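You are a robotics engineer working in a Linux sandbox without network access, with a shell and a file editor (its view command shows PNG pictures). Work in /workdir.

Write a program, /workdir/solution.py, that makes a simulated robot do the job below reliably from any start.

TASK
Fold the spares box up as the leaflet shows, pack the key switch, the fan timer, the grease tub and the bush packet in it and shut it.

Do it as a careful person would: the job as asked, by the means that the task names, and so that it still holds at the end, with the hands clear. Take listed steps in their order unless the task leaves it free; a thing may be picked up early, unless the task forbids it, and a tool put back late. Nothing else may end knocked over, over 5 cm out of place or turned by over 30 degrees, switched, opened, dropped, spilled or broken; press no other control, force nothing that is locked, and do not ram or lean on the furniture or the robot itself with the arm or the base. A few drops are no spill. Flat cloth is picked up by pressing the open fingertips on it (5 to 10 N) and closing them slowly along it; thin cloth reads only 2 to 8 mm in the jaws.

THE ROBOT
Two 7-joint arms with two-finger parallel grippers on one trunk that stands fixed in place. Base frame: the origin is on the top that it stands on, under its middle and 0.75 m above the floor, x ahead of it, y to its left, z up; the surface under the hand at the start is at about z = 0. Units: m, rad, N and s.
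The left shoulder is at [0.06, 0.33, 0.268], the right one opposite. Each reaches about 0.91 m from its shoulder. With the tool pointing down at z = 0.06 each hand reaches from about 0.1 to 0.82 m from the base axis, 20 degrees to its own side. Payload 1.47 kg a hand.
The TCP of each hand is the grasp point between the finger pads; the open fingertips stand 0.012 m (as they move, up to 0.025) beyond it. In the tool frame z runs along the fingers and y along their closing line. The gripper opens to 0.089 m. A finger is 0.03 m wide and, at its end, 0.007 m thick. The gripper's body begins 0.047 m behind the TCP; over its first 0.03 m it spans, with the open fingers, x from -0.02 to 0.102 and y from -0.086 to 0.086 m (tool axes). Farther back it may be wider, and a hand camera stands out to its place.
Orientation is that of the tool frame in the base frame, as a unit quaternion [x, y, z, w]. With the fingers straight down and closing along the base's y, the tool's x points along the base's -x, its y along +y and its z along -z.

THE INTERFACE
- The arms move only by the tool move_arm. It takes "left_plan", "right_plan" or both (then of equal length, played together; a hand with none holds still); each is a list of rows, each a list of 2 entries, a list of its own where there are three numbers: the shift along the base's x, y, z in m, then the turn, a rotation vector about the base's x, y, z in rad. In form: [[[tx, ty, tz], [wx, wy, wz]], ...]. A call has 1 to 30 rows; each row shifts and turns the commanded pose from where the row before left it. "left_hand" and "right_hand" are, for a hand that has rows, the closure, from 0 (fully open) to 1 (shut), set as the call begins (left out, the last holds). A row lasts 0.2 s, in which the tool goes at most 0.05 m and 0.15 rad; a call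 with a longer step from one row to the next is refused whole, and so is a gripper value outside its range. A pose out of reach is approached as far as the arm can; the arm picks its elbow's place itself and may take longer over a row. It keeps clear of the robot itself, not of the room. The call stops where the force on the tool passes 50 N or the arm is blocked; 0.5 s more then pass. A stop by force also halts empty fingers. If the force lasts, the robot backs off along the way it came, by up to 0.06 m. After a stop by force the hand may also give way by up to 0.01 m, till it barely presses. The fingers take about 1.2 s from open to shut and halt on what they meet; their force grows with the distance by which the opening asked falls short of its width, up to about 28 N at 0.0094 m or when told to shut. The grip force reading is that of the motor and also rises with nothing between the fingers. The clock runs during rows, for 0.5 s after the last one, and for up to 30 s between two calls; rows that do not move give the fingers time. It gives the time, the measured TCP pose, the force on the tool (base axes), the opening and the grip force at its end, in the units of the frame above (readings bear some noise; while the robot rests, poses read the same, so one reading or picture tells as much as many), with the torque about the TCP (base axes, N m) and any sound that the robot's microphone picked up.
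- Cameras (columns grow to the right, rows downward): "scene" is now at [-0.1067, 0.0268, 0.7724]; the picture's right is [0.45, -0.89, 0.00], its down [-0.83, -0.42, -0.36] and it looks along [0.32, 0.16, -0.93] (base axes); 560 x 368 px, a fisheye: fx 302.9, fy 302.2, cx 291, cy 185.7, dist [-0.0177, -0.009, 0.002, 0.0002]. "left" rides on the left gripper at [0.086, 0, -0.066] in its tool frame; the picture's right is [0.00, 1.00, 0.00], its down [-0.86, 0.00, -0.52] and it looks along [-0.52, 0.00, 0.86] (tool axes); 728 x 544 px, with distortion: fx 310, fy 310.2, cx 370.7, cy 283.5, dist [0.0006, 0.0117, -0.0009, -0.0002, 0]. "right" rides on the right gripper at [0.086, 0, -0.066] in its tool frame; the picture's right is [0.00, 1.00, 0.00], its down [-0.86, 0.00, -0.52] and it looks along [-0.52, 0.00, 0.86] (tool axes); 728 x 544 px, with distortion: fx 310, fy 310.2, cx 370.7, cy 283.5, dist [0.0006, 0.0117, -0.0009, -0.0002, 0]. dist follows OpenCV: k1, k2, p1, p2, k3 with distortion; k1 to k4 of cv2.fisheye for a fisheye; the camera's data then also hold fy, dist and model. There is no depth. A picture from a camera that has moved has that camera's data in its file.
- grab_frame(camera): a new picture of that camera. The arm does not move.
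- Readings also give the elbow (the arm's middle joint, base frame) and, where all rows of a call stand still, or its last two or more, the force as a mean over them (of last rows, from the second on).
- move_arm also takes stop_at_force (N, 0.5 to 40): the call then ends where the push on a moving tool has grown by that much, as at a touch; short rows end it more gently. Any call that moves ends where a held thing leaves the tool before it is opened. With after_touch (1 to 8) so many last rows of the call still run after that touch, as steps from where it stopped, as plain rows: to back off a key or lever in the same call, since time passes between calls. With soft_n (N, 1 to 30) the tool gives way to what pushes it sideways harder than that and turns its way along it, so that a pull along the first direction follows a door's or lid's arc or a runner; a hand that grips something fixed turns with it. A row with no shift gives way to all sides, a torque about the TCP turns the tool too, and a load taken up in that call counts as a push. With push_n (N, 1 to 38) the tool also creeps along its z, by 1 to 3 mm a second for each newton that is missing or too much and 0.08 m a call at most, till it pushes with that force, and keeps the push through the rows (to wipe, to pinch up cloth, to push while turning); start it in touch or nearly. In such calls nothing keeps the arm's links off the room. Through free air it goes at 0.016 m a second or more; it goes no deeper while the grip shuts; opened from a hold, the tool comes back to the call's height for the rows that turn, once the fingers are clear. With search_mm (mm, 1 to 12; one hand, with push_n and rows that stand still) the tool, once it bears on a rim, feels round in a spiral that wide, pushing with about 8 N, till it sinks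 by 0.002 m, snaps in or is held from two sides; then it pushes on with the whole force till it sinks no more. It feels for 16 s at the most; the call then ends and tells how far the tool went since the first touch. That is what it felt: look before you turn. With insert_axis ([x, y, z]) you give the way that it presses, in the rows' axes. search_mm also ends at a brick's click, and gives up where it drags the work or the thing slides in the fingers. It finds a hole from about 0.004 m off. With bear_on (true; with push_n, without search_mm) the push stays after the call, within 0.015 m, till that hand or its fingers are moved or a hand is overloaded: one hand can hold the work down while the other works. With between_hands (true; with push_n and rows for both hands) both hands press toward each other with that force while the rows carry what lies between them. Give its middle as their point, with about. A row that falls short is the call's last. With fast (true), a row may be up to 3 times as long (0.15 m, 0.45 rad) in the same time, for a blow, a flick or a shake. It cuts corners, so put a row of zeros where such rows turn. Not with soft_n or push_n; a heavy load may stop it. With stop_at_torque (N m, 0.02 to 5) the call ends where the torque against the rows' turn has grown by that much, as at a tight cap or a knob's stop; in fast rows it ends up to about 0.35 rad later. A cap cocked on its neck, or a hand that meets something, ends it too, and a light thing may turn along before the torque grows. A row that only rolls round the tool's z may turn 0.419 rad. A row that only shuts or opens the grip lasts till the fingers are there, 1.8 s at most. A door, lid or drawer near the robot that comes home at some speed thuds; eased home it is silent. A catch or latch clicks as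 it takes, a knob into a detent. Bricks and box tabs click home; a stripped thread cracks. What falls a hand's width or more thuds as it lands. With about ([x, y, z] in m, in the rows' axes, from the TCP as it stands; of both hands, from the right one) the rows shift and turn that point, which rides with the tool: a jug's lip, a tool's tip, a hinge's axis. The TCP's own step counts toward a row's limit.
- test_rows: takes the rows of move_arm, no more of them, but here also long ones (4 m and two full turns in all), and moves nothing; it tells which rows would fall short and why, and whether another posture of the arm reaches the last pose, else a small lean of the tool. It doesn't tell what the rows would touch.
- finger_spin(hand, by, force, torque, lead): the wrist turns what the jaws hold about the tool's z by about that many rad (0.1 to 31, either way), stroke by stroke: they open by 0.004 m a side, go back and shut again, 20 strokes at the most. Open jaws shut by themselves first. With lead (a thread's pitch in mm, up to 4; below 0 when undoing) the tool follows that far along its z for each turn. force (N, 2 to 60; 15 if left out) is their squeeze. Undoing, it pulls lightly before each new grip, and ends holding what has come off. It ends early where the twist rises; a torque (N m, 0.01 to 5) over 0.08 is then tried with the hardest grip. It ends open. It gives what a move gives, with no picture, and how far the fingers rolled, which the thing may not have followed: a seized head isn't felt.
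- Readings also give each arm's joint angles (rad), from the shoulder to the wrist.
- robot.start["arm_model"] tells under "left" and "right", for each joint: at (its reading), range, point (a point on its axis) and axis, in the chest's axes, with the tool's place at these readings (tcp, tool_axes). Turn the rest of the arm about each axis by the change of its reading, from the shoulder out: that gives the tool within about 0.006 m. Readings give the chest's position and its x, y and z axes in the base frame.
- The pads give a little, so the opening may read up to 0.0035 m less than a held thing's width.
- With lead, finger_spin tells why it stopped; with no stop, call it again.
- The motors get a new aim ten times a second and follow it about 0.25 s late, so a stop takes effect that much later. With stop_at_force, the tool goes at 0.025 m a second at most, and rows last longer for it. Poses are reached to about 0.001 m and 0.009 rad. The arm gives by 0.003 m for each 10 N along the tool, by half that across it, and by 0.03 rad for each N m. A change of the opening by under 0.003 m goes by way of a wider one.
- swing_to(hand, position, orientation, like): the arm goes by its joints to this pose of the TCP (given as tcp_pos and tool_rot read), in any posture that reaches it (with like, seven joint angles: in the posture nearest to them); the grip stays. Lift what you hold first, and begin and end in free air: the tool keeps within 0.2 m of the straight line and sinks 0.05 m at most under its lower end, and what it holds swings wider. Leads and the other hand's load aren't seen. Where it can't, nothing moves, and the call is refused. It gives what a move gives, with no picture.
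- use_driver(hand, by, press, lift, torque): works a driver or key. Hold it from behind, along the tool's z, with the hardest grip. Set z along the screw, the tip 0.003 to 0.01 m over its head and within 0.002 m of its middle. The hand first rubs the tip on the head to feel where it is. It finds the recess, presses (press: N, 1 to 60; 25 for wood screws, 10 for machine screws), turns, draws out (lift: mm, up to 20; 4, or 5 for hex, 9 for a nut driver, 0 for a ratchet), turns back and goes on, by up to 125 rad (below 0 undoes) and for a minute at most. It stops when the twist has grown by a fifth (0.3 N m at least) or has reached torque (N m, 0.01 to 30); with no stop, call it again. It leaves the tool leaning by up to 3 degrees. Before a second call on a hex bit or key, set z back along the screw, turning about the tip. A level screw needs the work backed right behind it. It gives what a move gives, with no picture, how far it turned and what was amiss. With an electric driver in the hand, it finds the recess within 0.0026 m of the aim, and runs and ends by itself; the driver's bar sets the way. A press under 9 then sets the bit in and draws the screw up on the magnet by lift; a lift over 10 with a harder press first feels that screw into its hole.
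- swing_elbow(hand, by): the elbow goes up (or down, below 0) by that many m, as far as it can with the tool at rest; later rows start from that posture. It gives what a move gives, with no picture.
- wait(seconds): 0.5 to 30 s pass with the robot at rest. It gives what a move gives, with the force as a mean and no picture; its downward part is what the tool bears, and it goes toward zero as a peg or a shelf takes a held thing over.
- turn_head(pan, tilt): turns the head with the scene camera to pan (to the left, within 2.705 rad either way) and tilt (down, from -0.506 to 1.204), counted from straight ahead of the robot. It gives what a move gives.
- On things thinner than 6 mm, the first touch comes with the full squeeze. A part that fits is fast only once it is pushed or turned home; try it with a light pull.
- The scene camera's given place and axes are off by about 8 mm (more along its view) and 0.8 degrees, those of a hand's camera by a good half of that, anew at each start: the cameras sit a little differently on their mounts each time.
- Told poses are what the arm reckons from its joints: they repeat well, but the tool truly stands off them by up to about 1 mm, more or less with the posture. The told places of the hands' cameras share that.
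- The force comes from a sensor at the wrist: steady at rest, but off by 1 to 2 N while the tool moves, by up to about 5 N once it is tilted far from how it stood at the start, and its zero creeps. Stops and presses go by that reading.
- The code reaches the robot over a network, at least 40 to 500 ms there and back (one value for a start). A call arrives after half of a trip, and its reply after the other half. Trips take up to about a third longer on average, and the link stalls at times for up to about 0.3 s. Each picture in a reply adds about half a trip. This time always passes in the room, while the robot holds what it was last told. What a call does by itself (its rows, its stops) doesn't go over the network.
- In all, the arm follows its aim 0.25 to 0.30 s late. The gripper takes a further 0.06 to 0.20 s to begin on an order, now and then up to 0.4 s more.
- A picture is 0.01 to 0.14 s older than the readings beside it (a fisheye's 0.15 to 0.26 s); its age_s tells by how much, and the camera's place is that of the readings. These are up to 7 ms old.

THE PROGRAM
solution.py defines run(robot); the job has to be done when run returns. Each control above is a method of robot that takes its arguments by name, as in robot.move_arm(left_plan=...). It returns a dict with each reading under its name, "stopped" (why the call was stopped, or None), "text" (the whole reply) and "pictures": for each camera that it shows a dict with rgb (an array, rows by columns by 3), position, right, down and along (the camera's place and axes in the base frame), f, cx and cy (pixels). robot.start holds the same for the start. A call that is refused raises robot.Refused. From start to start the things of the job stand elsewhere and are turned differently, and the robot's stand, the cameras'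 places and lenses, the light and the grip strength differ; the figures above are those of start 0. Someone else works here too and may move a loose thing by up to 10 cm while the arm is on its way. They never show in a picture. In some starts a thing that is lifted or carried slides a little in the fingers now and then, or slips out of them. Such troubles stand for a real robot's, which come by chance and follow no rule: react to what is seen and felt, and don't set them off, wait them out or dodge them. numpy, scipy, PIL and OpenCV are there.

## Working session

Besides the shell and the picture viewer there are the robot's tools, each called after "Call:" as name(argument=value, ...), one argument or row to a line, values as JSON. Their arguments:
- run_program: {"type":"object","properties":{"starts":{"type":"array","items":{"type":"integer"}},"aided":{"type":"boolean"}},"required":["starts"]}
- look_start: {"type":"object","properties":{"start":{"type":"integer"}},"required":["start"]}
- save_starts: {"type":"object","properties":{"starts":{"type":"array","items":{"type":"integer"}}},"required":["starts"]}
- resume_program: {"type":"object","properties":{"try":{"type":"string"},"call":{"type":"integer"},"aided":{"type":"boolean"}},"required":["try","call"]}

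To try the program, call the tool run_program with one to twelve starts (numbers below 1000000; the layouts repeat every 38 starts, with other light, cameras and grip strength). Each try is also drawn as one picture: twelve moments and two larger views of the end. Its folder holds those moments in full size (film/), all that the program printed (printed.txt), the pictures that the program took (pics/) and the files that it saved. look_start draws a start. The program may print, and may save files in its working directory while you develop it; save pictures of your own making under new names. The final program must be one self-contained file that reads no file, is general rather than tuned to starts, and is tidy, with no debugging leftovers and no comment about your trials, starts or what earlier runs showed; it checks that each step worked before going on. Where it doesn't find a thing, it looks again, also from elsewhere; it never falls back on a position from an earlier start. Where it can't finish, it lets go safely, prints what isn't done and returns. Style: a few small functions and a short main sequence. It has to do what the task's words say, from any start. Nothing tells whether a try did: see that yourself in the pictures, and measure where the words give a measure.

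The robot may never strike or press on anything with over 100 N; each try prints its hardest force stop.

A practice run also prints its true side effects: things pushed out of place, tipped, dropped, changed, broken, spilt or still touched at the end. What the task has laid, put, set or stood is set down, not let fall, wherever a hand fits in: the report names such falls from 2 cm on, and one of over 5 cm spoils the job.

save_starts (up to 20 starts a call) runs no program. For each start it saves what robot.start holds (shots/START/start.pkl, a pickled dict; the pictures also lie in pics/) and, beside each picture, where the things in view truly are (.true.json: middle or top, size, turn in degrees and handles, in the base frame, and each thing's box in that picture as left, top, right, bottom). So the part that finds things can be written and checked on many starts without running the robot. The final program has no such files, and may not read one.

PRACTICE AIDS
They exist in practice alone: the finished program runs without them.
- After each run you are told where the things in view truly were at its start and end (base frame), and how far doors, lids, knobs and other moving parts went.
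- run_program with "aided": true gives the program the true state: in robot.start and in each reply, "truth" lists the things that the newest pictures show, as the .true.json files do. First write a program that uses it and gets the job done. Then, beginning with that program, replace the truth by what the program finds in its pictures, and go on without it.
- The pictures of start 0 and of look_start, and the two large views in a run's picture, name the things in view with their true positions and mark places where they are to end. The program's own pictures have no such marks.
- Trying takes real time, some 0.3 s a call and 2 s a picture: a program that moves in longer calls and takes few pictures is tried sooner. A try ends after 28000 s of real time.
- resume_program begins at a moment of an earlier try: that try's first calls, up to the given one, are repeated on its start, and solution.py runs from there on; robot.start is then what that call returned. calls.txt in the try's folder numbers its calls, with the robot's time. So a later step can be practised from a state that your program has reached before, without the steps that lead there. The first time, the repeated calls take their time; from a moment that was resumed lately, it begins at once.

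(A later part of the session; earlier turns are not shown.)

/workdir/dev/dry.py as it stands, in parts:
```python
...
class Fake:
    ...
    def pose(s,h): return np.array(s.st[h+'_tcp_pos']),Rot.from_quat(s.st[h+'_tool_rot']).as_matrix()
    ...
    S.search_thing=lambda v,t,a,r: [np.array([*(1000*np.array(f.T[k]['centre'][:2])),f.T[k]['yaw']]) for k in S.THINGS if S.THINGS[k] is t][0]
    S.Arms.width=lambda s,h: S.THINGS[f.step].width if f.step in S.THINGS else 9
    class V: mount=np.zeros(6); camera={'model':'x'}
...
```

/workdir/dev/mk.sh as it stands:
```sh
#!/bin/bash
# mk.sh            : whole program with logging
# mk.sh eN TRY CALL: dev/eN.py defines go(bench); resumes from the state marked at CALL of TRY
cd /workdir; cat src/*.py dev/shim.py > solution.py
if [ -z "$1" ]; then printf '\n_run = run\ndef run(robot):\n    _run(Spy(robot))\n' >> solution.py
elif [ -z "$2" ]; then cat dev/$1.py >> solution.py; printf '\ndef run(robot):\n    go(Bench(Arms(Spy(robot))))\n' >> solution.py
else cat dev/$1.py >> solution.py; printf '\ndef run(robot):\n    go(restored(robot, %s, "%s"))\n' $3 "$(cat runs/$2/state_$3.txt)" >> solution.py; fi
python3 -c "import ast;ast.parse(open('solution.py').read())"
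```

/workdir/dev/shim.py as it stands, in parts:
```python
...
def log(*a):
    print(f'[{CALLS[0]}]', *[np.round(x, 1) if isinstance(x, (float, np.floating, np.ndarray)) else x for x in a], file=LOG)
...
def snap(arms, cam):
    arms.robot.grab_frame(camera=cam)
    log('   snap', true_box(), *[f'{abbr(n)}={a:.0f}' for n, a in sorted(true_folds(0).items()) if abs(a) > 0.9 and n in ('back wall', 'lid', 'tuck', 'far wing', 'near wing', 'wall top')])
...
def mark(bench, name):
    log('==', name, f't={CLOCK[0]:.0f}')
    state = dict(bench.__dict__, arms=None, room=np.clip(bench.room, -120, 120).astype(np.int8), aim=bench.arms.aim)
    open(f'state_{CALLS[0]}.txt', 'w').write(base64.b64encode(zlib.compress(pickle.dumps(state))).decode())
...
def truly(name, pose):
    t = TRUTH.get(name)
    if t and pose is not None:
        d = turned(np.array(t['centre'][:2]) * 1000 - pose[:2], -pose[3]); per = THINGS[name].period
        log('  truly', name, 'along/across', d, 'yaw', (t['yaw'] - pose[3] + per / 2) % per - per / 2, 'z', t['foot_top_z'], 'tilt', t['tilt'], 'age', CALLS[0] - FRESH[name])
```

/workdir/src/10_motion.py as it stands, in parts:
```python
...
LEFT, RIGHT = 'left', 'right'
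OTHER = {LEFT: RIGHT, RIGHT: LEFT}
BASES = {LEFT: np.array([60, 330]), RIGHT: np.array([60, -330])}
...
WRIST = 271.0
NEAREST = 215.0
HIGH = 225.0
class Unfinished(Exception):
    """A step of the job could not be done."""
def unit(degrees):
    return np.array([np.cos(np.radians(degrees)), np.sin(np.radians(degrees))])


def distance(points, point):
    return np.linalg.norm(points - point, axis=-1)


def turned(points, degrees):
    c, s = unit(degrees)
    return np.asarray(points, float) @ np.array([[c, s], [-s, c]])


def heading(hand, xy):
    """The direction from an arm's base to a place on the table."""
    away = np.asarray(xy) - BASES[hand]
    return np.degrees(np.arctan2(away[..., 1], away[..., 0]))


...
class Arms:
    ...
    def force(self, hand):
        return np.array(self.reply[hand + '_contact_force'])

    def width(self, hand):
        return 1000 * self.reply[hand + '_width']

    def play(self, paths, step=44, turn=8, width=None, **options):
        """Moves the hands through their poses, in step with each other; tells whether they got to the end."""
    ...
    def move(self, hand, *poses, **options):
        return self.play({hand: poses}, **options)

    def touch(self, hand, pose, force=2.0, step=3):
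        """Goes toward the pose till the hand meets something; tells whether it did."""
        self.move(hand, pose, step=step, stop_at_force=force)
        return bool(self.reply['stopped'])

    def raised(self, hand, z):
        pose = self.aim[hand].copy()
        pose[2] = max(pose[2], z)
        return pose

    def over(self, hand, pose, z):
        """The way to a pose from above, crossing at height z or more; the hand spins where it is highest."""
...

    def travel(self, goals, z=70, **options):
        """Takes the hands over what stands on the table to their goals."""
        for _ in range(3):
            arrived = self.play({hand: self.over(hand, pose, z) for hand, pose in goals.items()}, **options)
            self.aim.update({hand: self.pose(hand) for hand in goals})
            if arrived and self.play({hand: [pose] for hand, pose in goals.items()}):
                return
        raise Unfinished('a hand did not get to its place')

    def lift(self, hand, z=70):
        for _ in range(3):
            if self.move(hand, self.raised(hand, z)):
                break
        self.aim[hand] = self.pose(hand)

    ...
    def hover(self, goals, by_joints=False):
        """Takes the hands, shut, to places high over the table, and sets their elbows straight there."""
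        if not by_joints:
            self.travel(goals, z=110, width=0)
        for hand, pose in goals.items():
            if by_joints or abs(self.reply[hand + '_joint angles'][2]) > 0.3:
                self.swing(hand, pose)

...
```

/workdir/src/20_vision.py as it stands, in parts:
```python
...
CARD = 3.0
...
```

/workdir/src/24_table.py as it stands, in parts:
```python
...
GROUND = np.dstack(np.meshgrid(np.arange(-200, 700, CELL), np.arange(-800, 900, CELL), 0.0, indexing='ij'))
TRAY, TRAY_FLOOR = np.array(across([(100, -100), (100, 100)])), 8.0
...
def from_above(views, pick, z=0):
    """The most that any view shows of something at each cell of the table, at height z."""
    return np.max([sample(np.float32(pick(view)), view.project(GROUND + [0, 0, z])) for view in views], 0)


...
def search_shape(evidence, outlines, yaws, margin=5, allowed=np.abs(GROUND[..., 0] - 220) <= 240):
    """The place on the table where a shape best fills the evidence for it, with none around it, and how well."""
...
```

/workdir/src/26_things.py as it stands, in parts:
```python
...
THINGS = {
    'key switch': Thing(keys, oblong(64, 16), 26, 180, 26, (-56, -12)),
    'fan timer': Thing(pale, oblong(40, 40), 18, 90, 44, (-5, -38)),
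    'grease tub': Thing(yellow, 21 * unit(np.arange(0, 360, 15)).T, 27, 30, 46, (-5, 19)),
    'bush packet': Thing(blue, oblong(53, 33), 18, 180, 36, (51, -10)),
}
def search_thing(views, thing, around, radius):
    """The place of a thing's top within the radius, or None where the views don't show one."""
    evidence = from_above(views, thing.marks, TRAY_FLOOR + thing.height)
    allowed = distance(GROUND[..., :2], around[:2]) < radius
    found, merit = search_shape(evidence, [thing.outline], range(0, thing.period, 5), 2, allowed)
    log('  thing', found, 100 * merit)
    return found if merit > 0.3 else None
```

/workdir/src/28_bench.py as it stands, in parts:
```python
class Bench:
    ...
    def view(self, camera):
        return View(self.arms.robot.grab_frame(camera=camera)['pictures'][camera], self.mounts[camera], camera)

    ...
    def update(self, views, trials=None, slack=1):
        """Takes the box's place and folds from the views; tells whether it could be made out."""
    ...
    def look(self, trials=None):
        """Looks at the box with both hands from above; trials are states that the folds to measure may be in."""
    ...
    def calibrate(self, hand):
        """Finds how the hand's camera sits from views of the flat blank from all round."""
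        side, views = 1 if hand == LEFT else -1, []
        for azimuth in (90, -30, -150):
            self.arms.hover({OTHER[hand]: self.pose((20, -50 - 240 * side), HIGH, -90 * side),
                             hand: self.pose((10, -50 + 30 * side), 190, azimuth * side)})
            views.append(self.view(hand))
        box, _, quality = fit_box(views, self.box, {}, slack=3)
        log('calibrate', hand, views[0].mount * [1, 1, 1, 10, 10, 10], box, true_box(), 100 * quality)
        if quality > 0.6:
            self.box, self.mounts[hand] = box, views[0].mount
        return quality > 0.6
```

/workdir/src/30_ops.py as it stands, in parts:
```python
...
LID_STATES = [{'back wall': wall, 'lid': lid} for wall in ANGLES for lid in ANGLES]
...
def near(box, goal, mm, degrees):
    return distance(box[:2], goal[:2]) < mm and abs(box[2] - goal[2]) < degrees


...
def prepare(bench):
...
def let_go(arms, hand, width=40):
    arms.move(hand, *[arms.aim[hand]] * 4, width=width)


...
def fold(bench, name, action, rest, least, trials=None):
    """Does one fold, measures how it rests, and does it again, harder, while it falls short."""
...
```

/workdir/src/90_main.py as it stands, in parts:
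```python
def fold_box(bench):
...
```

```bash
cd /workdir
sed -n '/== key switch/,$p' runs/041_start7/log.txt | grep -v -E "fit q|snap" | cut -c1-140; for n in 0 31 1; do echo; sed -n '/== key switch/,/== fan/p' runs/041_start$n/log.txt | grep -E "thing|truly|down|grip|==" | head -9| cut -c1-120; done
```

```text
[108] == key switch t=222
[113]   thing [312. 336.  15.] 60.5
[116]   thing [312. 336.  15.] 73.2
[116]   truly key switch along/across [-1.2 -0.7] yaw 2.0 z [0.008, 0.036] tilt 0 age 0
[118] down [312. 336.  14.  15.   0.   0.] 34.9 [-1.2 -0.3  2. ]
[125]   truly key switch along/across [361.5 -63.2] yaw -72.6 z [0.008, 0.036] tilt 0 age 0
[125] == key switch t=252
[130]   thing [304. 304.  15.] 51.4
[133]   thing [304. 304.  15.] 67.2
[133]   truly key switch along/across [1.2 0.7] yaw 3.0 z [0.008, 0.036] tilt 0 age 0
[135] down [304. 304.  14.  15.   0.   0.] 13.6 [-0.2 -0.3  0.5]
[136] grip 26.0 [-0.1 -0.3  0.4]
[138] carried 26.0 [ 0.1 -0.4  0.2] [245.3 -57.7  71.7  90.7   0.   -0.2]
[139] set 0.0 26.0 [-0.3 -0.4  1. ]
[148]   truly key switch along/across [1.1 0. ] yaw -0.6 z [0.003, 0.031] tilt 0 age 0
[148] == fan timer t=296
[153]   thing [352. 256.  15.] 81.3
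[156]   thing [352. 256.  15.] 54.4
[156]   truly fan timer along/across [-2.6  1.7] yaw 2.0 z [0.008, 0.04] tilt 0 age 0
[158] down [352. 256.  14. 105.   0.   0.] 13.4 [-0.3 -0.1  0.4]
[159] grip 44.0 [-0.2 -0.2  0.5]
[161]   > stopped in row 2 (left hand): the held thing left the tool; the commanded pose is now the measured one
[161] carried 0.0 [-0.3 -0.2  0.9] [349.5 244.   72.7 104.5  -0.2   0.3]
[169]   truly fan timer along/across [348.9 -50.7] yaw 15.4 z [0.008, 0.04] tilt 0 age 0
[169] == fan timer t=330
[174]   thing [344. 268.  15.] 87.5
[177]   thing [344. 268.  15.] 78.0
[177]   truly fan timer along/across [-0.3 -1. ] yaw 1.0 z [0.008, 0.04] tilt 0 age 0
[179] down [344. 268.  14.  15.   0.   0.] 14.2 [-0.7  0.1  0.5]
[180] grip 44.0 [-0.7  0.1  0.4]
[182] carried 44.0 [-0.9 -0.2  0. ] [297.4 -83.1  71.9  90.3  -0.4  -0.2]
[183] set 0.1 44.0 [-0.5  0.3  1.4]
[192]   truly fan timer along/across [-0.4 -0.6] yaw -0.6 z [0.003, 0.035] tilt 0 age 0
[192] == grease tub t=375
[197]   thing [264. 224.  15.] 74.8
[200]   thing [264. 224.  15.] 84.3
[200]   truly grease tub along/across [-3.4  1.2] yaw 2.0 z [0.008, 0.036] tilt 0 age 0
[202] down [264. 224.  14.  75.   0.   0.] 13.8 [-0.6  0.2  0.7]
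[203] grip 45.6 [-0.4  0.1  0.6]
[205] carried 45.6 [-0.8  0.2  0.2] [297.4 -26.5  71.9  90.6  -0.   -0. ]
[206] set -0.2 45.6 [-0.8  0.3  0.9]
[215]   truly grease tub along/across [-4.4 -1.2] yaw 1.4 z [0.003, 0.031] tilt 0 age 0
[215] == bush packet t=417
[220]   thing [224. 292.   5.] 51.4
[223]   thing [220. 304.  95.] 55.5
[224]   > right hand out of reach, approached as far as the arm can: row 7 (row 7: the arm would meet the other arm; short by 0.0 m and 0.12
[227]   thing [220. 300. 110.] 71.2
[227]   truly bush packet along/across [2.2 0.3] yaw -3.0 z [0.008, 0.03] tilt 0 age 0
[229] down [220. 300.  14. 110.   0.   0.] 13.4 [0.6 0.  0.1]
[230] grip 36.1 [0.8 0.2 0.5]
[232]   > stopped in row 1 (right hand): the held thing left the tool; the commanded pose is now the measured one
[239]   truly bush packet along/across [354.5 129. ] yaw 19.4 z [0.008, 0.03] tilt 0 age 0
[239] == bush packet t=466
[244]   thing [220. 300. 115.] 53.6
[245]   > stopped in row 28 (left hand): the arm was blocked (arm near the other arm); the commanded pose is now the measured one
[246]   > right hand out of reach, approached as far as the arm can: row 4 (row 4: the arm would meet the other arm; short by 0.012 m and 0.
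[249]   thing [220. 300. 110.] 72.8
[249]   truly bush packet along/across [-0.9  0.3] yaw 0.0 z [0.008, 0.03] tilt 0 age 0
[251] down [220. 300.  14. 110.   0.   0.] 13.5 [0.6 0.3 0. ]
[252] grip 36.1 [0.4 0.1 0. ]
[254] carried 36.1 [ 0.6  0.4 -0.6] [353.  -54.1  71.4  90.6   0.2   0. ]
[255] set -0.3 36.1 [ 0.1 -0.7  0.9]
[263]   truly bush packet along/across [-1.2  0.5] yaw 0.4 z [0.003, 0.025] tilt 0 age 0

[78] == key switch t=134
[81]   thing [248. 240.   0.] 47.9
[84]   thing [248. 240.  10.] 84.6
[84]   truly key switch along/across [0.2 1. ] yaw -5.0 z [0.008, 0.036] tilt 0 age 0
[86] down [248. 240.  14.  10.   0.   0.] 34.9 [0.2 0.8 0.7]
[93]   truly key switch along/across [350.9  21.3] yaw -75.2 z [0.008, 0.036] tilt 0 age 0
[93] == key switch t=164
[96]   thing [236. 216.  10.] 44.0
[99]   thing [236. 212.  10.] 68.9

[81] == key switch t=148
[86]   thing [280. 312.   0.] 51.5
[89]   thing [280. 316.   0.] 67.2
[89]   truly key switch along/across [-1. -2.] yaw 2.0 z [0.008, 0.036] tilt 0 age 0
[91] down [280. 316.  14.   0.   0.   0.] 34.7 [-0.7  0.6  1.9]
[98]   truly key switch along/across [403.8 -21.4] yaw 86.8 z [0.008, 0.036] tilt 0 age 0
[98] == key switch t=174
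[103]   thing [256. 336.   0.] 48.2
[106]   thing [256. 336.   0.] 61.1

[81] == key switch t=161
[86]   thing [156. 592.  90.] 48.3
[89]   thing [156. 592. 100.] 64.4
[89]   truly key switch along/across [2.3 1.6] yaw -1.0 z [0.008, 0.036] tilt 0 age 0
[91] down [156. 592.  14. 100.   0.   0.] 12.9 [ 0.1 -0.1  0.1]
[92] grip 26.0 [ 0.1 -0.1  0. ]
[107]   truly key switch along/across [425.3  88.8] yaw 12.0 z [0.008, 0.036] tilt 0 age 0
[107] == key switch t=213
[112]   thing [156. 592. 100.] 46.3
```

```bash
cd /workdir && cat > src/40_pack.py <<'E'


CARRY = 72.0


def grip_on(found, azimuth, z):
    """The left hand's pose over a place, leaning away from its base where that is too near."""
    lack = max(195 - distance(found[:2], BASES[LEFT]), 0)
    return np.array([*found[:2], z, azimuth, *(np.degrees(np.arcsin(lack / WRIST)) * unit(heading(LEFT, found[:2])))])


def grip_azimuths(found, period):
    """The ways in which the left hand can take a thing, the one with most room for its camera first."""
    def cost(azimuth):
        room = distance(np.array([*BASES.values(), (0, 0)]), found[:2] + 100 * unit(azimuth)).min()
        return max(200 - room, 0) + abs(azimuth - 90) / 10

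    azimuths = np.arange(found[2] % period - 180, 180, period)
    return sorted(azimuths[(np.abs(azimuths) < 130) & (np.abs(azimuths - heading(LEFT, found[:2])) < 155)], key=cost)


def find_thing(bench, thing, around, attempt):
    """Looks for a thing near a place, from another side at each attempt."""
    bearing = heading(LEFT, around[:2])
    spot = BASES[LEFT] + max(distance(around[:2], BASES[LEFT]) + 40, 240) * unit(bearing)
    azimuth = min(bearing + (0, -70, 60)[attempt % 3], 120)
    bench.arms.hover({LEFT: np.array([min(spot[0], 380), spot[1], HIGH, azimuth, 0, 0]),
                      RIGHT: bench.pose((20, -290), HIGH, -90)})
    return search_thing([bench.view(LEFT)], thing, around, 230)


def reach_for(bench, thing, found, attempt):
    """Brings the left hand down over a thing, looking again on the way; gives the pose to grip it in."""
    for _ in range(4):
        if found is None:
            break
        azimuths = grip_azimuths(found, thing.period)
        above = grip_on(found, azimuths[attempt % len(azimuths)], 130)
        bench.arms.travel({LEFT: above}, z=130, width=thing.width + 22)
        found = search_thing([bench.view(LEFT)], thing, found, 150)
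        if found is None:
            break
        twist = (found[2] - above[3] + thing.period / 2) % thing.period - thing.period / 2
        if distance(found[:2], above[:2]) < 20 and abs(twist) < 20:
            bench.arms.move(LEFT, grip_on(found, above[3] + twist, 54))
            if still_there(bench.view(LEFT), thing, found):
                on_tray = np.abs(turned(found[:2] - bench.tray[:2], -bench.tray[2])).max() < 100
                return grip_on(found, above[3] + twist, 6 + (TRAY_FLOOR if on_tray else CARD))
    return None


def holds(arms, width):
    return abs(arms.width(LEFT) - width) < 7


def take(arms, grip, width):
    """Grips a thing of this width from above and lifts it; tells whether it is in the jaws."""
    arms.touch(LEFT, grip + [0, 0, np.hypot(*grip[4:]) / 4, 0, 0, 0], force=4, step=5)
    log('down', grip, arms.pose(LEFT)[2], arms.force(LEFT))
    if arms.pose(LEFT)[2] < grip[2] + 8:
        arms.move(LEFT, *[arms.aim[LEFT]] * 5, width=0)
        log('grip', arms.width(LEFT), arms.force(LEFT))
        if holds(arms, width):
            arms.move(LEFT, arms.raised(LEFT, CARRY), step=15)
            return holds(arms, width)
        let_go(arms, LEFT, width + 22)
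    return False


def set_down(arms, pose, width):
    """Carries what the left hand holds to the pose and lets go once it stands there; tells whether it does."""
    way = np.linspace(arms.aim[LEFT], [*pose[:2], CARRY, *pose[3:]], 7)[1:]
    for point in way[:-1]:
        point[:2] = BASES[LEFT] + max(distance(point[:2], BASES[LEFT]), NEAREST) * unit(heading(LEFT, point[:2]))
    arrived = arms.move(LEFT, *way, step=30)
    log('carried', arms.width(LEFT), arms.force(LEFT), arms.pose(LEFT))
    if arrived and holds(arms, width):
        arms.touch(LEFT, pose - [0, 0, 9, 0, 0, 0], force=4, step=5)
        log('set', arms.pose(LEFT)[2] - pose[2], arms.width(LEFT), arms.force(LEFT)); snap(arms, LEFT)
        if holds(arms, width) and arms.pose(LEFT)[2] < pose[2] + 12:
            let_go(arms, LEFT, arms.width(LEFT) + 8)
            return True
    arms.lift(LEFT, CARRY)
    return False


def pack(bench, name):
    """Puts one thing in its place in the box."""
    arms, thing, around = bench.arms, THINGS[name], bench.tray
    for attempt in range(7):
        mark(bench, name)
        grip, packed = reach_for(bench, thing, find_thing(bench, thing, around, attempt), attempt), False
        truly(name, grip)
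        if grip is not None and take(arms, grip, thing.width):
            packed = set_down(arms, bench.pose(thing.slot, CARD + 6, 90, (0, grip[4:] @ unit(grip[3]))), thing.width)
            if not packed and holds(arms, thing.width):
                set_down(arms, grip, thing.width)
            around = arms.pose(LEFT)
        arms.lift(LEFT, HIGH)
        bench.look()
        truly(name, bench.pose(thing.slot, 0, 90))
        if packed:
            return
    raise Unfinished(f'the {name} could not be packed')
E
cat >> src/26_things.py <<'E'


def still_there(view, thing, found):
    evidence = from_above([view], thing.marks, TRAY_FLOOR + thing.height)
    merit = search_shape(evidence, [thing.outline], found[2:], 0, distance(GROUND[..., :2], found[:2]) < 6)[1]
    log('  still', 100 * merit)
    return merit > 0.68
E
python3 - <<'E'
def sub(f,a,b,n=1):
    s=open(f).read(); assert s.count(a)>=1,(f,a); open(f,'w').write(s.replace(a,b,n))
sub('src/28_bench.py',"""            self.arms.hover({OTHER[hand]: self.pose((20, -50 - 240 * side), HIGH, -90 * side),
                             hand: self.pose((10, -50 + 30 * side), 190, azimuth * side)})""","""            self.arms.hover({OTHER[hand]: self.pose((20, -50 - 240 * side), HIGH, -90 * side),
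                             hand: self.pose((max(10, 305 - self.box[0]), -50 + 30 * side), 190, azimuth * side)})""")
sub('src/10_motion.py','''    def travel(self, goals, z=70, **options):
        """Takes the hands over what stands on the table to their goals."""
        for _ in range(3):
            arrived = self.play({hand: self.over(hand, pose, z) for hand, pose in goals.items()}, **options)
            self.aim.update({hand: self.pose(hand) for hand in goals})
            if arrived and self.play({hand: [pose] for hand, pose in goals.items()}):
                return
        raise Unfinished('a hand did not get to its place')
''','''    def travel(self, goals, z=70, slack=4, **options):
        """Takes the hands over what stands on the table to their goals."""
        for _ in range(3):
            arrived = self.play({hand: self.over(hand, pose, z) for hand, pose in goals.items()}, **options)
            self.aim.update({hand: self.pose(hand) for hand in goals})
            if arrived and self.play({hand: [pose] for hand, pose in goals.items()}):
                return
        if max(distance(self.pose(hand), pose) for hand, pose in goals.items()) > slack:
            raise Unfinished('a hand did not get to its place')
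''')
sub('src/10_motion.py',"self.travel(goals, z=110, width=0)","self.travel(goals, z=110, slack=50, width=0)")
E
bash dev/mk.sh; sed -i 's/S.Arms.width=lambda/S.still_there=lambda *a: True; S.Arms.width=lambda/' dev/dry.py; python3 dev/dry.py 0 1 29 31 23 26 15 2>&1 | cut -c1-150; grep -h "truly" runs/041_*/log.txt | grep "z \[0.003" | awk '{print $3,$6,$7,$8,$9,$10,$11}' | tr '\n' ';' | sed 's/along.across//g; s/yaw//g'
```

```text
layout 0
   calls 343 clock 640 [(295, -125, 0), (305, -10, 0), (350, 5, 0)]
layout 1
   calls 337 clock 630 [(300, 180, 0), (350, 195, 0)]
layout 29
   far side {'arms': 12} [ 309. -125.   46.] [ 198. -213.    7.] ['fold_side:734', 'crease:720']
   near side {'ownR': 13} [ 281. -119.   31.] [  85. -129.   31.] ['fold_side:736', 'crease:706']
   near back ear {'ownR': 13} [ 154. -127.   41.] [ 122. -259.   45.] ['fold_ear:771', 'pinch:742']
   near back ear {'ownR': 13} [ 154. -127.   41.] [ 193. -222.   45.] ['fold_ear:772']
   near front ear {'j7L': 2} [ 240. -115.  249.] [ 240. -325.  249.] ['look:577']
   near wing {'arms': 10} [ 345. -214.    7.] [ 233. -206.   40.] ['fold_wing:833', 'crease:720']
   calls 354 clock 669 [(240, -170, 0), (250, -65, 0), (330, -60, -10)]
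layout 31
   bush packet {'ownL': 19} [188. 305. 153.] [ 370. -235.  249.] ['pack:1024', 'reach_for:971']
   bush packet {'ownL': 18} [188. 305.  41.] [ 370. -235.  249.] ['pack:1026', 'take:990']
   calls 345 clock 648 [(305, -60, 0), (305, 50, 0), (350, 55, 0)]
layout 23
   calls 353 clock 662 [(300, -30, 0), (305, 85, 0), (350, 100, 0)]
layout 26
   calls 353 clock 668 [(305, -90, 0), (305, 20, 0), (350, 40, 0)]
layout 15
   near wing {'arms': 7} [ 391. -254.    7.] [ 279. -262.   39.] ['fold_wing:833', 'crease:720']
   calls 345 clock 654 [(310, -200, -5), (305, -130, 0), (350, -105, 0)]
key [-0.4 0.2]  -0.2 z [0.003,;fan [-0.7 0.2]  -0.2 z [0.003,;grease [-1. 0.2]  -10.2 z [0.003,;key [-0.9 -0.7]  0.0 z [0.003,;fan [ 3.1 -0.4]  0.0 z;grease [-2. 0.4]  -6.0 z [0.003,;bush [-2.9 0.4]  0.1 z [0.003,;key [ 2.3 -1. ]  -0.2;fan [ 0.3 -0.2]  -0.2 z;grease [-1. -1.3]  8.8 z [0.003,;bush [-0.9 0.1]  -0.2 z [0.003,;key [ 3.1 -0.4]  0.0 z;fan [-3.8 -0.2]  -1.0 z [0.003,;grease [ 0.4 -0.2]  -8.0 z;bush [-0.4 0.1]  0.0 z [0.003,;key [0.9 0.4]  0.3 z [0.003,;key [ 1. -0.4]  -0.3 z;key [-1.9 0.2]  0.2 z [0.003,;fan [-0.1 0.2]  -0.8 z [0.003,;grease [-0.8 0.3]  2.2 z [0.003,;key [1.3 0.1]  -0.2 z [0.003,;fan [ 1.1 -0.3]  -0.2 z;grease [-0.9 0.6]  -14.2 z [0.003,;key [-1.8 -0.6]  0.1 z [0.003,;fan [-0.8 0. ]  0.1 z;grease [-0.7 -1.1]  -1.9 z [0.003,;bush [-0.8 0.4]  0.1 z [0.003,;key [1.1 0. ]  -0.6 z;fan [-0.4 -0.6]  -0.6 z [0.003,;grease [-4.4 -1.2]  1.4 z [0.003,;bush [-1.2 0.5]  0.4 z [0.003,;key [-2.3 -0.3]  0.2 z [0.003,;fan [0.2 1.3]  -0.8 z [0.003,;
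```

```bash
cd /workdir && cat > dev/e13.py <<'E'
def go(bench):
    prepare(bench)
    folded = False
    try:
        fold_box(bench); folded = True
    except Unfinished as trouble:
        log('NOT DONE', trouble)
        if not bench.folds.get('far side'): return
    try:
        for name in THINGS if folded else ['bush packet']:
            pack(bench, name)
        if folded: fold(bench, 'lid', shut_lid, 91, 165, LID_STATES); log('DONE')
    except Unfinished as trouble:
        log('NOT DONE', trouble)
E
cat > dev/sum.sh <<'E'
#!/bin/bash
# sum.sh RUN: one paragraph per start: steps with times, replies, outcome
for d in /workdir/runs/$1_*; do echo "--- ${d##*/}"; grep -E "==|DONE|  >|Error" $d/log.txt | sed -E 's/out of reach, approached as far as the arm can: row [0-9]+ \(row [0-9]+:/OOR/; s/; the commanded pose.*//; s/ +/ /g; s/== //; s/stopped in row [0-9]+/stop/; s/the force on the tool/F/' | grep -v -E "${2:-xxxx}" | cut -c1-95 | awk '{printf "%s|", $0} END {print ""}' | cut -c1-${3:-1500}; done
E
bash dev/mk.sh e13
```

```text
(no output)
```

Call:
run_program(
  starts=[2,15,22,29,31,37],
  aided=true,
)

```text
start 2: the program ran to its end; ended at 853 s after 478 calls; force stops 1, the hardest at 56 N; side effects: spares tray was pushed out of place; picture: runs/042_start2/film.png
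truly, at the start (base frame, m): spares box middle [0.274, -0.196, 0.002], turned 178.0 degrees; key switch middle [0.286, 0.229, 0.022], turned -137.0 degrees; spares box inside top [0.274, -0.197, 0.003], turned 178.0 degrees; fan timer middle [0.358, 0.173, 0.024], turned -137.0 degrees; grease tub middle [0.291, 0.105, 0.022], turned -137.0 degrees; bush packet middle [0.218, 0.159, 0.019], turned -47.0 degrees; spares tray middle [0.294, 0.168, 0.007], turned -137.0 degrees; fan vane middle [0.442, -0.05, 0.655], turned 0.0 degrees; spares box inner wall middle [0.28, -0.05, 0.002], turned to 0.0 degrees (shut 90.0, open 0.0); spares box wall top middle [0.279, -0.075, 0.002], turned to -0.0 degrees (shut 90.0, open 0.0); fan vane middle [0.442, -0.12, 0.655], turned 0.0 degrees; spares box front wall middle [0.278, -0.101, 0.002], turned to -0.0 degrees (shut 90.0, open 0.0); fan vane middle [0.442, 0.02, 0.655], turned 0.0 degrees; spares box left front ear middle [0.387, -0.104, 0.002], turned to -0.0 degrees (shut 90.0, open 0.0); rim cap middle [0.442, 0.09, 0.645], turned -90.0 degrees; fan vane middle [0.442, -0.19, 0.655], turned 0.0 degrees
truly, at the end (base frame, m): spares box middle [0.348, 0.021, 0.002], turned -178.0 degrees; key switch middle [0.276, 0.026, 0.017], turned -88.0 degrees; spares box inside top [0.348, 0.019, 0.003], turned -178.0 degrees; fan timer middle [0.344, -0.018, 0.019], turned -90.0 degrees; grease tub middle [0.341, 0.039, 0.017], turned -118.0 degrees; bush packet middle [0.4, 0.01, 0.014], turned 91.0 degrees; spares box right lid wing middle [0.269, -0.102, 0.073], turned to 88.8 degrees (shut 90.0, open 0.0); spares box lid flap middle [0.352, -0.119, 0.141], turned to 67.9 degrees (shut 90.0, open 0.0); spares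 box lid middle [0.352, -0.115, 0.066], turned to 73.1 degrees (shut 90.0, open 0.0); spares box right back ear middle [0.289, -0.052, 0.024], turned to 84.1 degrees (shut 90.0, open 0.0); spares box back wall middle [0.351, -0.073, 0.002], turned to 0.4 degrees (shut 90.0, open 0.0); spares box left lid wing middle [0.439, -0.098, 0.073], turned to 68.6 degrees (shut 90.0, open 0.0); spares box right side middle [0.261, 0.018, 0.024], turned to 89.7 degrees (shut 90.0, open 0.0); spares box left back ear middle [0.414, -0.057, 0.024], turned to 62.2 degrees (shut 90.0, open 0.0); spares box wall top middle [0.346, 0.089, 0.047], turned to 88.2 degrees (shut 90.0, open 0.0); box leaflet middle [0.583, -0.294, 0.133], turned -92.0 degrees
truly, parts that move: spares box inner wall turns from 90 (shut) to 0 (open) degrees: 0 at the start, 0 to 109.6 on the way, 90.9 at the end; spares box wall top turns from 90 (shut) to 0 (open) degrees: -0 at the start, -0.1 to 97.6 on the way, 88.2 at the end; spares box front wall turns from 90 (shut) to 0 (open) degrees: -0 at the start, -0.1 to 91 on the way, 89.4 at the end; spares box left front ear turns from 90 (shut) to 0 (open) degrees: -0 at the start, -50.7 to 145.3 on the way, 89.6 at the end; spares box right front ear turns from 90 (shut) to 0 (open) degrees: -0 at the start, -46.7 to 143.7 on the way, 89.6 at the end; spares box left side turns from 90 (shut) to 0 (open) degrees: 0 at the start, 0 to 152.8 on the way, 89.3 at the end; spares box right side turns from 90 (shut) to 0 (open) degrees: 0 at the start, 0 to 151.2 on the way, 89.7 at the end; spares box back wall turns from 90 (shut) to 0 (open) degrees: -0 at the start, -0.8 to 7.9 on the way, 0.4 at the end

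start 15: the program ran to its end; ended at 941 s after 595 calls; force stops 0; side effects: none; picture: runs/042_start15/film.png
truly, at the start (base frame, m): spares box middle [0.142, -0.171, 0.002], turned -103.0 degrees; key switch middle [0.258, 0.062, 0.022], turned 83.0 degrees; spares box inside top [0.144, -0.172, 0.003], turned -103.0 degrees; fan timer middle [0.167, 0.058, 0.024], turned 83.0 degrees; grease tub middle [0.173, 0.153, 0.022], turned 83.0 degrees; bush packet middle [0.264, 0.159, 0.019], turned 173.0 degrees; spares box lid flap middle [0.403, -0.232, 0.002], turned to 0.0 degrees (shut 90.0, open 0.0); box leaflet middle [0.623, -0.216, 0.133], turned -93.0 degrees; spares box lid middle [0.321, -0.213, 0.002], turned to 0.0 degrees (shut 90.0, open 0.0); spares tray middle [0.212, 0.103, 0.007], turned 83.0 degrees; fan vane middle [0.442, -0.26, 0.655], turned 0.0 degrees; fan vane middle [0.442, -0.19, 0.655], turned 0.0 degrees; rim cap middle [0.442, -0.33, 0.645], turned -90.0 degrees; spares box right lid wing middle [0.301, -0.31, 0.002], turned to 0.0 degrees (shut 90.0, open 0.0); spares box left lid wing middle [0.346, -0.117, 0.002], turned to 0.0 degrees (shut 90.0, open 0.0); spinner nut middle [0.522, -0.275, 0.649], turned -90.0 degrees
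truly, at the end (base frame, m): spares box middle [0.347, -0.101, 0.002], turned -179.0 degrees; key switch middle [0.258, 0.062, 0.022], turned 83.0 degrees; spares box inside top [0.347, -0.103, 0.003], turned -179.0 degrees; fan timer middle [0.167, 0.058, 0.024], turned 83.0 degrees; grease tub middle [0.173, 0.153, 0.022], turned 83.0 degrees; bush packet middle [0.264, 0.159, 0.019], turned 173.0 degrees; spares box wall top middle [0.346, -0.033, 0.047], turned to 87.4 degrees (shut 90.0, open 0.0); spares box inner wall middle [0.346, -0.037, 0.025], turned to 91.7 degrees (shut 90.0, open 0.0); spares box front wall middle [0.346, -0.03, 0.024], turned to 89.3 degrees (shut 90.0, open 0.0); spares box left front ear middle [0.404, -0.032, 0.024], turned to 89.6 degrees (shut 90.0, open 0.0); spares box right front ear middle [0.288, -0.034, 0.024], turned to 89.6 degrees (shut 90.0, open 0.0); spares box left lid wing middle [0.433, -0.286, 0.019], turned to 90.8 degrees (shut 90.0, open 0.0); spares box left side middle [0.434, -0.099, 0.024], turned to 89.5 degrees (shut 90.0, open 0.0); spares box left back ear middle [0.411, -0.172, 0.024], turned to 82.5 degrees (shut 90.0, open 0.0); spares box right side middle [0.261, -0.104, 0.024], turned to 89.6 degrees (shut 90.0, open 0.0); spares box right back ear middle [0.287, -0.177, 0.024], turned to 77.7 degrees (shut 90.0, open 0.0)
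truly, parts that move: spares box lid flap turns from 90 (shut) to 0 (open) degrees: 0 at the start, 0 to 140.7 on the way, 81.9 at the end; spares box lid turns from 90 (shut) to 0 (open) degrees: 0 at the start, -0.1 to 0.3 on the way, 0.1 at the end; spares box right lid wing turns from 90 (shut) to 0 (open) degrees: 0 at the start, 0 to 1 on the way, 0.7 at the end; spares box left lid wing turns from 90 (shut) to 0 (open) degrees: 0 at the start, 0 to 155.1 on the way, 90.8 at the end; spares box back wall turns from 90 (shut) to 0 (open) degrees: -0 at the start, -0.2 to 0.4 on the way, -0 at the end; spares box right back ear turns from 90 (shut) to 0 (open) degrees: 0 at the start, -43.5 to 139.2 on the way, 77.7 at the end; spares box left back ear turns from 90 (shut) to 0 (open) degrees: 0 at the start, -36.1 to 147.3 on the way, 82.5 at the end; spares box right side turns from 90 (shut) to 0 (open) degrees: 0 at the start, 0 to 150.3 on the way, 89.6 at the end

start 22: the program ran to its end; ended at 719 s after 404 calls; force stops 5, the hardest at 64 N; side effects: none; picture: runs/042_start22/film.png
truly, at the start (base frame, m): spares box middle [0.228, -0.14, 0.002], turned 114.0 degrees; key switch middle [0.256, 0.132, 0.022], turned 94.0 degrees; spares box inside top [0.227, -0.14, 0.003], turned 114.0 degrees; fan timer middle [0.168, 0.111, 0.024], turned 94.0 degrees; grease tub middle [0.156, 0.206, 0.022], turned 94.0 degrees; bush packet middle [0.245, 0.229, 0.019], turned -176.0 degrees; box leaflet middle [0.54, -0.076, 0.133], turned -88.0 degrees; spares box inner wall middle [0.361, -0.08, 0.002], turned to 0.0 degrees (shut 90.0, open 0.0); spares box wall top middle [0.338, -0.09, 0.002], turned to -0.0 degrees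 (shut 90.0, open 0.0); spares box left front ear middle [0.361, -0.199, 0.002], turned to -0.0 degrees (shut 90.0, open 0.0); spares box front wall middle [0.314, -0.101, 0.002], turned to -0.0 degrees (shut 90.0, open 0.0); fan head tray middle [0.51, -0.07, 0.645], turned -90.0 degrees; spares box right front ear middle [0.271, 0.0, 0.002], turned to -0.0 degrees (shut 90.0, open 0.0); spares tray middle [0.204, 0.164, 0.007], turned 94.0 degrees; spares box left side middle [0.273, -0.239, 0.002], turned to 0.0 degrees (shut 90.0, open 0.0); fan vane middle [0.392, -0.07, 0.655], turned 0.0 degrees
truly, at the end (base frame, m): spares box middle [0.257, -0.193, 0.002], turned -177.0 degrees; key switch middle [0.256, 0.132, 0.022], turned 94.0 degrees; spares box inside top [0.257, -0.194, 0.003], turned -177.0 degrees; fan timer middle [0.168, 0.111, 0.024], turned 94.0 degrees; grease tub middle [0.156, 0.206, 0.022], turned 94.0 degrees; bush packet middle [0.309, -0.195, 0.014], turned -87.0 degrees; spares box inner wall middle [0.251, -0.074, 0.041], turned to 0.7 degrees (shut 90.0, open 0.0); spares box right front ear middle [0.193, -0.122, 0.027], turned to 79.0 degrees (shut 90.0, open 0.0); spares box left front ear middle [0.314, -0.114, 0.027], turned to 75.4 degrees (shut 90.0, open 0.0); spares box wall top middle [0.251, -0.077, 0.016], turned to 69.2 degrees (shut 90.0, open 0.0); spares box front wall middle [0.252, -0.099, 0.007], turned to 13.8 degrees (shut 90.0, open 0.0); spares box left back ear middle [0.326, -0.267, 0.026], turned to 67.0 degrees (shut 90.0, open 0.0); spares box right back ear middle [0.197, -0.268, 0.026], turned to 80.8 degrees (shut 90.0, open 0.0); spares box right side middle [0.168, -0.197, 0.024], turned to 84.6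 degrees (shut 90.0, open 0.0); spares box left side middle [0.346, -0.188, 0.024], turned to 83.7 degrees (shut 90.0, open 0.0); spares box lid middle [0.266, -0.376, 0.002], turned to -0.1 degrees (shut 90.0, open 0.0)
truly, parts that move: spares box inner wall turns from 90 (shut) to 0 (open) degrees: 0 at the start, 0 to 19.6 on the way, 0.7 at the end; spares box wall top turns from 90 (shut) to 0 (open) degrees: -0 at the start, -0.1 to 127.4 on the way, 69.2 at the end; spares box left front ear turns from 90 (shut) to 0 (open) degrees: -0 at the start, -56.6 to 105.7 on the way, 75.4 at the end; spares box front wall turns from 90 (shut) to 0 (open) degrees: -0 at the start, -0.2 to 92.4 on the way, 13.8 at the end; spares box right front ear turns from 90 (shut) to 0 (open) degrees: -0 at the start, -48.3 to 140.3 on the way, 79 at the end; spares box left side turns from 90 (shut) to 0 (open) degrees: 0 at the start, 0 to 154.4 on the way, 83.7 at the end; spares box right side turns from 90 (shut) to 0 (open) degrees: 0 at the start, -0.1 to 151.8 on the way, 84.6 at the end; spares box back wall turns from 90 (shut) to 0 (open) degrees: -0 at the start, -0.6 to 1.8 on the way, 0.1 at the end

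start 29: the program ran to its end; ended at 372 s after 188 calls; force stops 0; side effects: none; picture: runs/042_start29/film.png
truly, at the start (base frame, m): spares box middle [0.129, -0.16, 0.002], turned -88.0 degrees; key switch middle [0.305, 0.176, 0.022], turned 165.0 degrees; spares box inside top [0.131, -0.16, 0.003], turned -88.0 degrees; fan timer middle [0.297, 0.085, 0.024], turned 165.0 degrees; grease tub middle [0.204, 0.104, 0.022], turned 165.0 degrees; bush packet middle [0.21, 0.195, 0.019], turned -105.0 degrees; spares box left lid wing middle [0.312, -0.055, 0.002], turned to 0.0 degrees (shut 90.0, open 0.0); spares box lid middle [0.312, -0.154, 0.002], turned to 0.0 degrees (shut 90.0, open 0.0); spares tray middle [0.259, 0.136, 0.007], turned 165.0 degrees; box leaflet middle [0.535, -0.149, 0.133], turned -102.0 degrees; spares box left back ear middle [0.219, -0.048, 0.002], turned to 0.0 degrees (shut 90.0, open 0.0); rim cap middle [0.392, 0.185, 0.645], turned -90.0 degrees; rim cap middle [0.392, 0.14, 0.645], turned -90.0 degrees; spares box lid flap middle [0.396, -0.152, 0.002], turned to 0.0 degrees (shut 90.0, open 0.0); spares box back wall middle [0.223, -0.157, 0.002], turned to -0.0 degrees (shut 90.0, open 0.0); rim cap middle [0.392, 0.23, 0.645], turned -90.0 degrees
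truly, at the end (base frame, m): spares box middle [0.241, -0.193, 0.002], turned 171.0 degrees; key switch middle [0.305, 0.176, 0.022], turned 165.0 degrees; spares box inside top [0.24, -0.195, 0.003], turned 171.0 degrees; fan timer middle [0.297, 0.085, 0.024], turned 165.0 degrees; grease tub middle [0.204, 0.104, 0.022], turned 165.0 degrees; bush packet middle [0.287, -0.216, 0.014], turned 81.0 degrees; spares box left side middle [0.327, -0.207, 0.024], turned to 86.9 degrees (shut 90.0, open 0.0); spares box lid middle [0.211, -0.374, 0.002], turned to -0.0 degrees (shut 90.0, open 0.0); spares box left front ear middle [0.353, -0.115, 0.023], turned to -21.5 degrees (shut 90.0, open 0.0); spares box front wall middle [0.256, -0.1, 0.002], turned to 0.0 degrees (shut 90.0, open 0.0); spares box left back ear middle [0.322, -0.299, 0.023], turned to -21.5 degrees (shut 90.0, open 0.0); spares box back wall middle [0.225, -0.286, 0.002], turned to 0.0 degrees (shut 90.0, open 0.0); spares box wall top middle [0.26, -0.074, 0.002], turned to -0.1 degrees (shut 90.0, open 0.0); spares box inner wall middle [0.264, -0.049, 0.002], turned to 0.0 degrees (shut 90.0, open 0.0); spares box left lid wing middle [0.308, -0.393, 0.002], turned to 0.0 degrees (shut 90.0, open 0.0); spares box right lid wing middle [0.113, -0.36, 0.002], turned to 0.1 degrees (shut 90.0, open 0.0)
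truly, parts that move: spares box left lid wing turns from 90 (shut) to 0 (open) degrees: 0 at the start, 0 to 0.3 on the way, 0 at the end; spares box lid turns from 90 (shut) to 0 (open) degrees: 0 at the start, -0.1 to 0 on the way, -0 at the end; spares box left back ear turns from 90 (shut) to 0 (open) degrees: 0 at the start, -44 to 0.2 on the way, -21.5 at the end; spares box lid flap turns from 90 (shut) to 0 (open) degrees: 0 at the start, 0 to 0.2 on the way, 0.2 at the end; spares box back wall turns from 90 (shut) to 0 (open) degrees: -0 at the start, -0 to 0.2 on the way, 0 at the end; spares box right lid wing turns from 90 (shut) to 0 (open) degrees: 0 at the start, -0.1 to 0.1 on the way, 0.1 at the end; spares box left side turns from 90 (shut) to 0 (open) degrees: 0 at the start, 0 to 151 on the way, 86.9 at the end; spares box right back ear turns from 90 (shut) to 0 (open) degrees: 0 at the start, 0 to 0.2 on the way, 0.2 at the end

start 31: the program ran to its end; ended at 865 s after 479 calls; force stops 10, the hardest at 58 N; side effects: none; picture: runs/042_start31/film.png
truly, at the start (base frame, m): spares box middle [0.165, -0.098, 0.002], turned -119.0 degrees; key switch middle [0.279, 0.314, 0.022], turned -178.0 degrees; spares box inside top [0.166, -0.099, 0.003], turned -119.0 degrees; fan timer middle [0.297, 0.225, 0.024], turned -178.0 degrees; grease tub middle [0.203, 0.217, 0.022], turned -178.0 degrees; bush packet middle [0.182, 0.306, 0.019], turned -88.0 degrees; box leaflet middle [0.608, -0.017, 0.133], turned -90.0 degrees; spares box left lid wing middle [0.375, -0.102, 0.002], turned to 0.0 degrees (shut 90.0, open 0.0); spares box left back ear middle [0.3, -0.048, 0.002], turned to 0.0 degrees (shut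 90.0, open 0.0); spares box left side middle [0.218, -0.003, 0.002], turned to 0.0 degrees (shut 90.0, open 0.0); spares box lid middle [0.325, -0.187, 0.002], turned to 0.0 degrees (shut 90.0, open 0.0); spares tray middle [0.246, 0.263, 0.007], turned -178.0 degrees; spares box back wall middle [0.247, -0.144, 0.002], turned to -0.0 degrees (shut 90.0, open 0.0); spares box lid flap middle [0.399, -0.228, 0.002], turned to 0.0 degrees (shut 90.0, open 0.0); spares box left front ear middle [0.133, 0.044, 0.002], turned to -0.0 degrees (shut 90.0, open 0.0); fan vane middle [0.442, 0.05, 0.655], turned 0.0 degrees
truly, at the end (base frame, m): spares box middle [0.292, -0.053, 0.002], turned -173.0 degrees; key switch middle [0.279, 0.314, 0.022], turned -178.0 degrees; spares box inside top [0.292, -0.055, 0.003], turned -173.0 degrees; fan timer middle [0.297, 0.225, 0.024], turned -178.0 degrees; grease tub middle [0.203, 0.217, 0.022], turned -178.0 degrees; bush packet middle [0.182, 0.306, 0.019], turned -88.0 degrees; spares box inner wall middle [0.279, 0.048, 0.038], turned to 18.5 degrees (shut 90.0, open 0.0); spares box right front ear middle [0.222, 0.008, 0.028], turned to 86.1 degrees (shut 90.0, open 0.0); spares box left front ear middle [0.343, 0.03, 0.027], turned to 74.3 degrees (shut 90.0, open 0.0); spares box wall top middle [0.277, 0.06, 0.015], turned to 89.7 degrees (shut 90.0, open 0.0); spares box right back ear middle [0.237, -0.134, 0.027], turned to 78.5 degrees (shut 90.0, open 0.0); spares box front wall middle [0.28, 0.04, 0.007], turned to 13.4 degrees (shut 90.0, open 0.0); spares box left back ear middle [0.366, -0.119, 0.027], turned to 74.8 degrees (shut 90.0, open 0.0); spares box right side middle [0.203, -0.065, 0.024], turned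 to 82.0 degrees (shut 90.0, open 0.0); spares box left side middle [0.38, -0.042, 0.024], turned to 83.4 degrees (shut 90.0, open 0.0); spares box lid middle [0.316, -0.235, 0.002], turned to -0.1 degrees (shut 90.0, open 0.0)
truly, parts that move: spares box left lid wing turns from 90 (shut) to 0 (open) degrees: 0 at the start, 0 to 0.7 on the way, 0.5 at the end; spares box left back ear turns from 90 (shut) to 0 (open) degrees: 0 at the start, -58.2 to 134.5 on the way, 74.8 at the end; spares box left side turns from 90 (shut) to 0 (open) degrees: 0 at the start, -0.1 to 154.8 on the way, 83.4 at the end; spares box lid turns from 90 (shut) to 0 (open) degrees: 0 at the start, -0.6 to 0.6 on the way, -0.1 at the end; spares box back wall turns from 90 (shut) to 0 (open) degrees: -0 at the start, -1.8 to 1.9 on the way, 0.1 at the end; spares box lid flap turns from 90 (shut) to 0 (open) degrees: 0 at the start, 0 to 0.1 on the way, 0 at the end; spares box left front ear turns from 90 (shut) to 0 (open) degrees: -0 at the start, -58.3 to 112.6 on the way, 74.3 at the end; spares box front wall turns from 90 (shut) to 0 (open) degrees: -0 at the start, -0.1 to 91.6 on the way, 13.4 at the end

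start 37: the program ran to its end; ended at 1118 s after 697 calls; force stops 4, the hardest at 60 N; side effects: none; picture: runs/042_start37/film.png
truly, at the start (base frame, m): spares box middle [0.174, 0.121, 0.002], turned -30.0 degrees; key switch middle [0.153, 0.602, 0.022], turned -47.0 degrees; spares box inside top [0.175, 0.122, 0.003], turned -30.0 degrees; fan timer middle [0.208, 0.674, 0.024], turned -47.0 degrees; grease tub middle [0.277, 0.608, 0.022], turned -47.0 degrees; bush packet middle [0.222, 0.534, 0.019], turned 43.0 degrees; box leaflet middle [0.581, 0.243, 0.133], turned -81.0 degrees; spares box right back ear middle [0.315, 0.149, 0.002], turned to 0.0 degrees (shut 90.0, open 0.0); spares box right side middle [0.269, 0.067, 0.002], turned to 0.0 degrees (shut 90.0, open 0.0); spares box right lid wing middle [0.352, 0.234, 0.002], turned to 0.0 degrees (shut 90.0, open 0.0); spares box right front ear middle [0.221, -0.017, 0.002], turned to -0.0 degrees (shut 90.0, open 0.0); spares box back wall middle [0.221, 0.203, 0.002], turned to -0.0 degrees (shut 90.0, open 0.0); spares tray middle [0.213, 0.611, 0.007], turned -47.0 degrees; spares box lid middle [0.265, 0.28, 0.002], turned to 0.0 degrees (shut 90.0, open 0.0); rim cap middle [0.442, 0.07, 0.645], turned -90.0 degrees; blue work shorts middle [0.39, -0.255, 0.029], its own corners (two of the hem, then the upper outer ends) [[0.356, -0.301, 0.002], [0.452, -0.29, 0.001], [0.458, -0.296, 0.035], [0.391, -0.342, 0.001]], the middle of its top edge [0.479, -0.244, 0.055], 24% lying open
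truly, at the end (base frame, m): spares box middle [0.34, 0.201, 0.002], turned -179.0 degrees; key switch middle [0.28, 0.189, 0.017], turned 93.0 degrees; spares box inside top [0.34, 0.199, 0.003], turned -179.0 degrees; fan timer middle [0.336, 0.162, 0.019], turned 1.0 degrees; grease tub middle [0.334, 0.216, 0.017], turned -27.0 degrees; bush packet middle [0.222, 0.534, 0.019], turned 43.0 degrees; spares box lid flap middle [0.344, 0.027, 0.143], turned to 67.7 degrees (shut 90.0, open 0.0); spares box lid middle [0.343, 0.051, 0.072], turned to 39.9 degrees (shut 90.0, open 0.0); spares box left lid wing middle [0.425, 0.066, 0.084], turned to 90.7 degrees (shut 90.0, open 0.0); spares box right lid wing middle [0.261, 0.062, 0.084], turned to 91.3 degrees (shut 90.0, open 0.0); spares box wall top middle [0.338, 0.269, 0.046], turned to 93.2 degrees (shut 90.0, open 0.0); spares box inner wall middle [0.338, 0.265, 0.024], turned to 85.9 degrees (shut 90.0, open 0.0); spares box front wall middle [0.338, 0.273, 0.024], turned to 89.4 degrees (shut 90.0, open 0.0); spares box left front ear middle [0.396, 0.27, 0.024], turned to 89.6 degrees (shut 90.0, open 0.0); spares box right front ear middle [0.28, 0.268, 0.024], turned to 89.6 degrees (shut 90.0, open 0.0); spares box left side middle [0.427, 0.203, 0.024], turned to 89.7 degrees (shut 90.0, open 0.0)
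truly, parts that move: spares box right back ear turns from 90 (shut) to 0 (open) degrees: 0 at the start, -48.2 to 142.4 on the way, 82.4 at the end; spares box right side turns from 90 (shut) to 0 (open) degrees: 0 at the start, -0.1 to 151.8 on the way, 89.7 at the end; spares box right lid wing turns from 90 (shut) to 0 (open) degrees: 0 at the start, -0.2 to 156.4 on the way, 91.3 at the end; spares box right front ear turns from 90 (shut) to 0 (open) degrees: -0 at the start, -48.3 to 144.1 on the way, 89.6 at the end; spares box back wall turns from 90 (shut) to 0 (open) degrees: -0 at the start, -0.4 to 18.6 on the way, 18.3 at the end; spares box lid turns from 90 (shut) to 0 (open) degrees: 0 at the start, -0.2 to 80.9 on the way, 39.9 at the end; spares box front wall turns from 90 (shut) to 0 (open) degrees: -0 at the start, -0.1 to 91.5 on the way, 89.4 at the end; spares box wall top turns from 90 (shut) to 0 (open) degrees: -0 at the start, -0.1 to 97.8 on the way, 93.2 at the end
```

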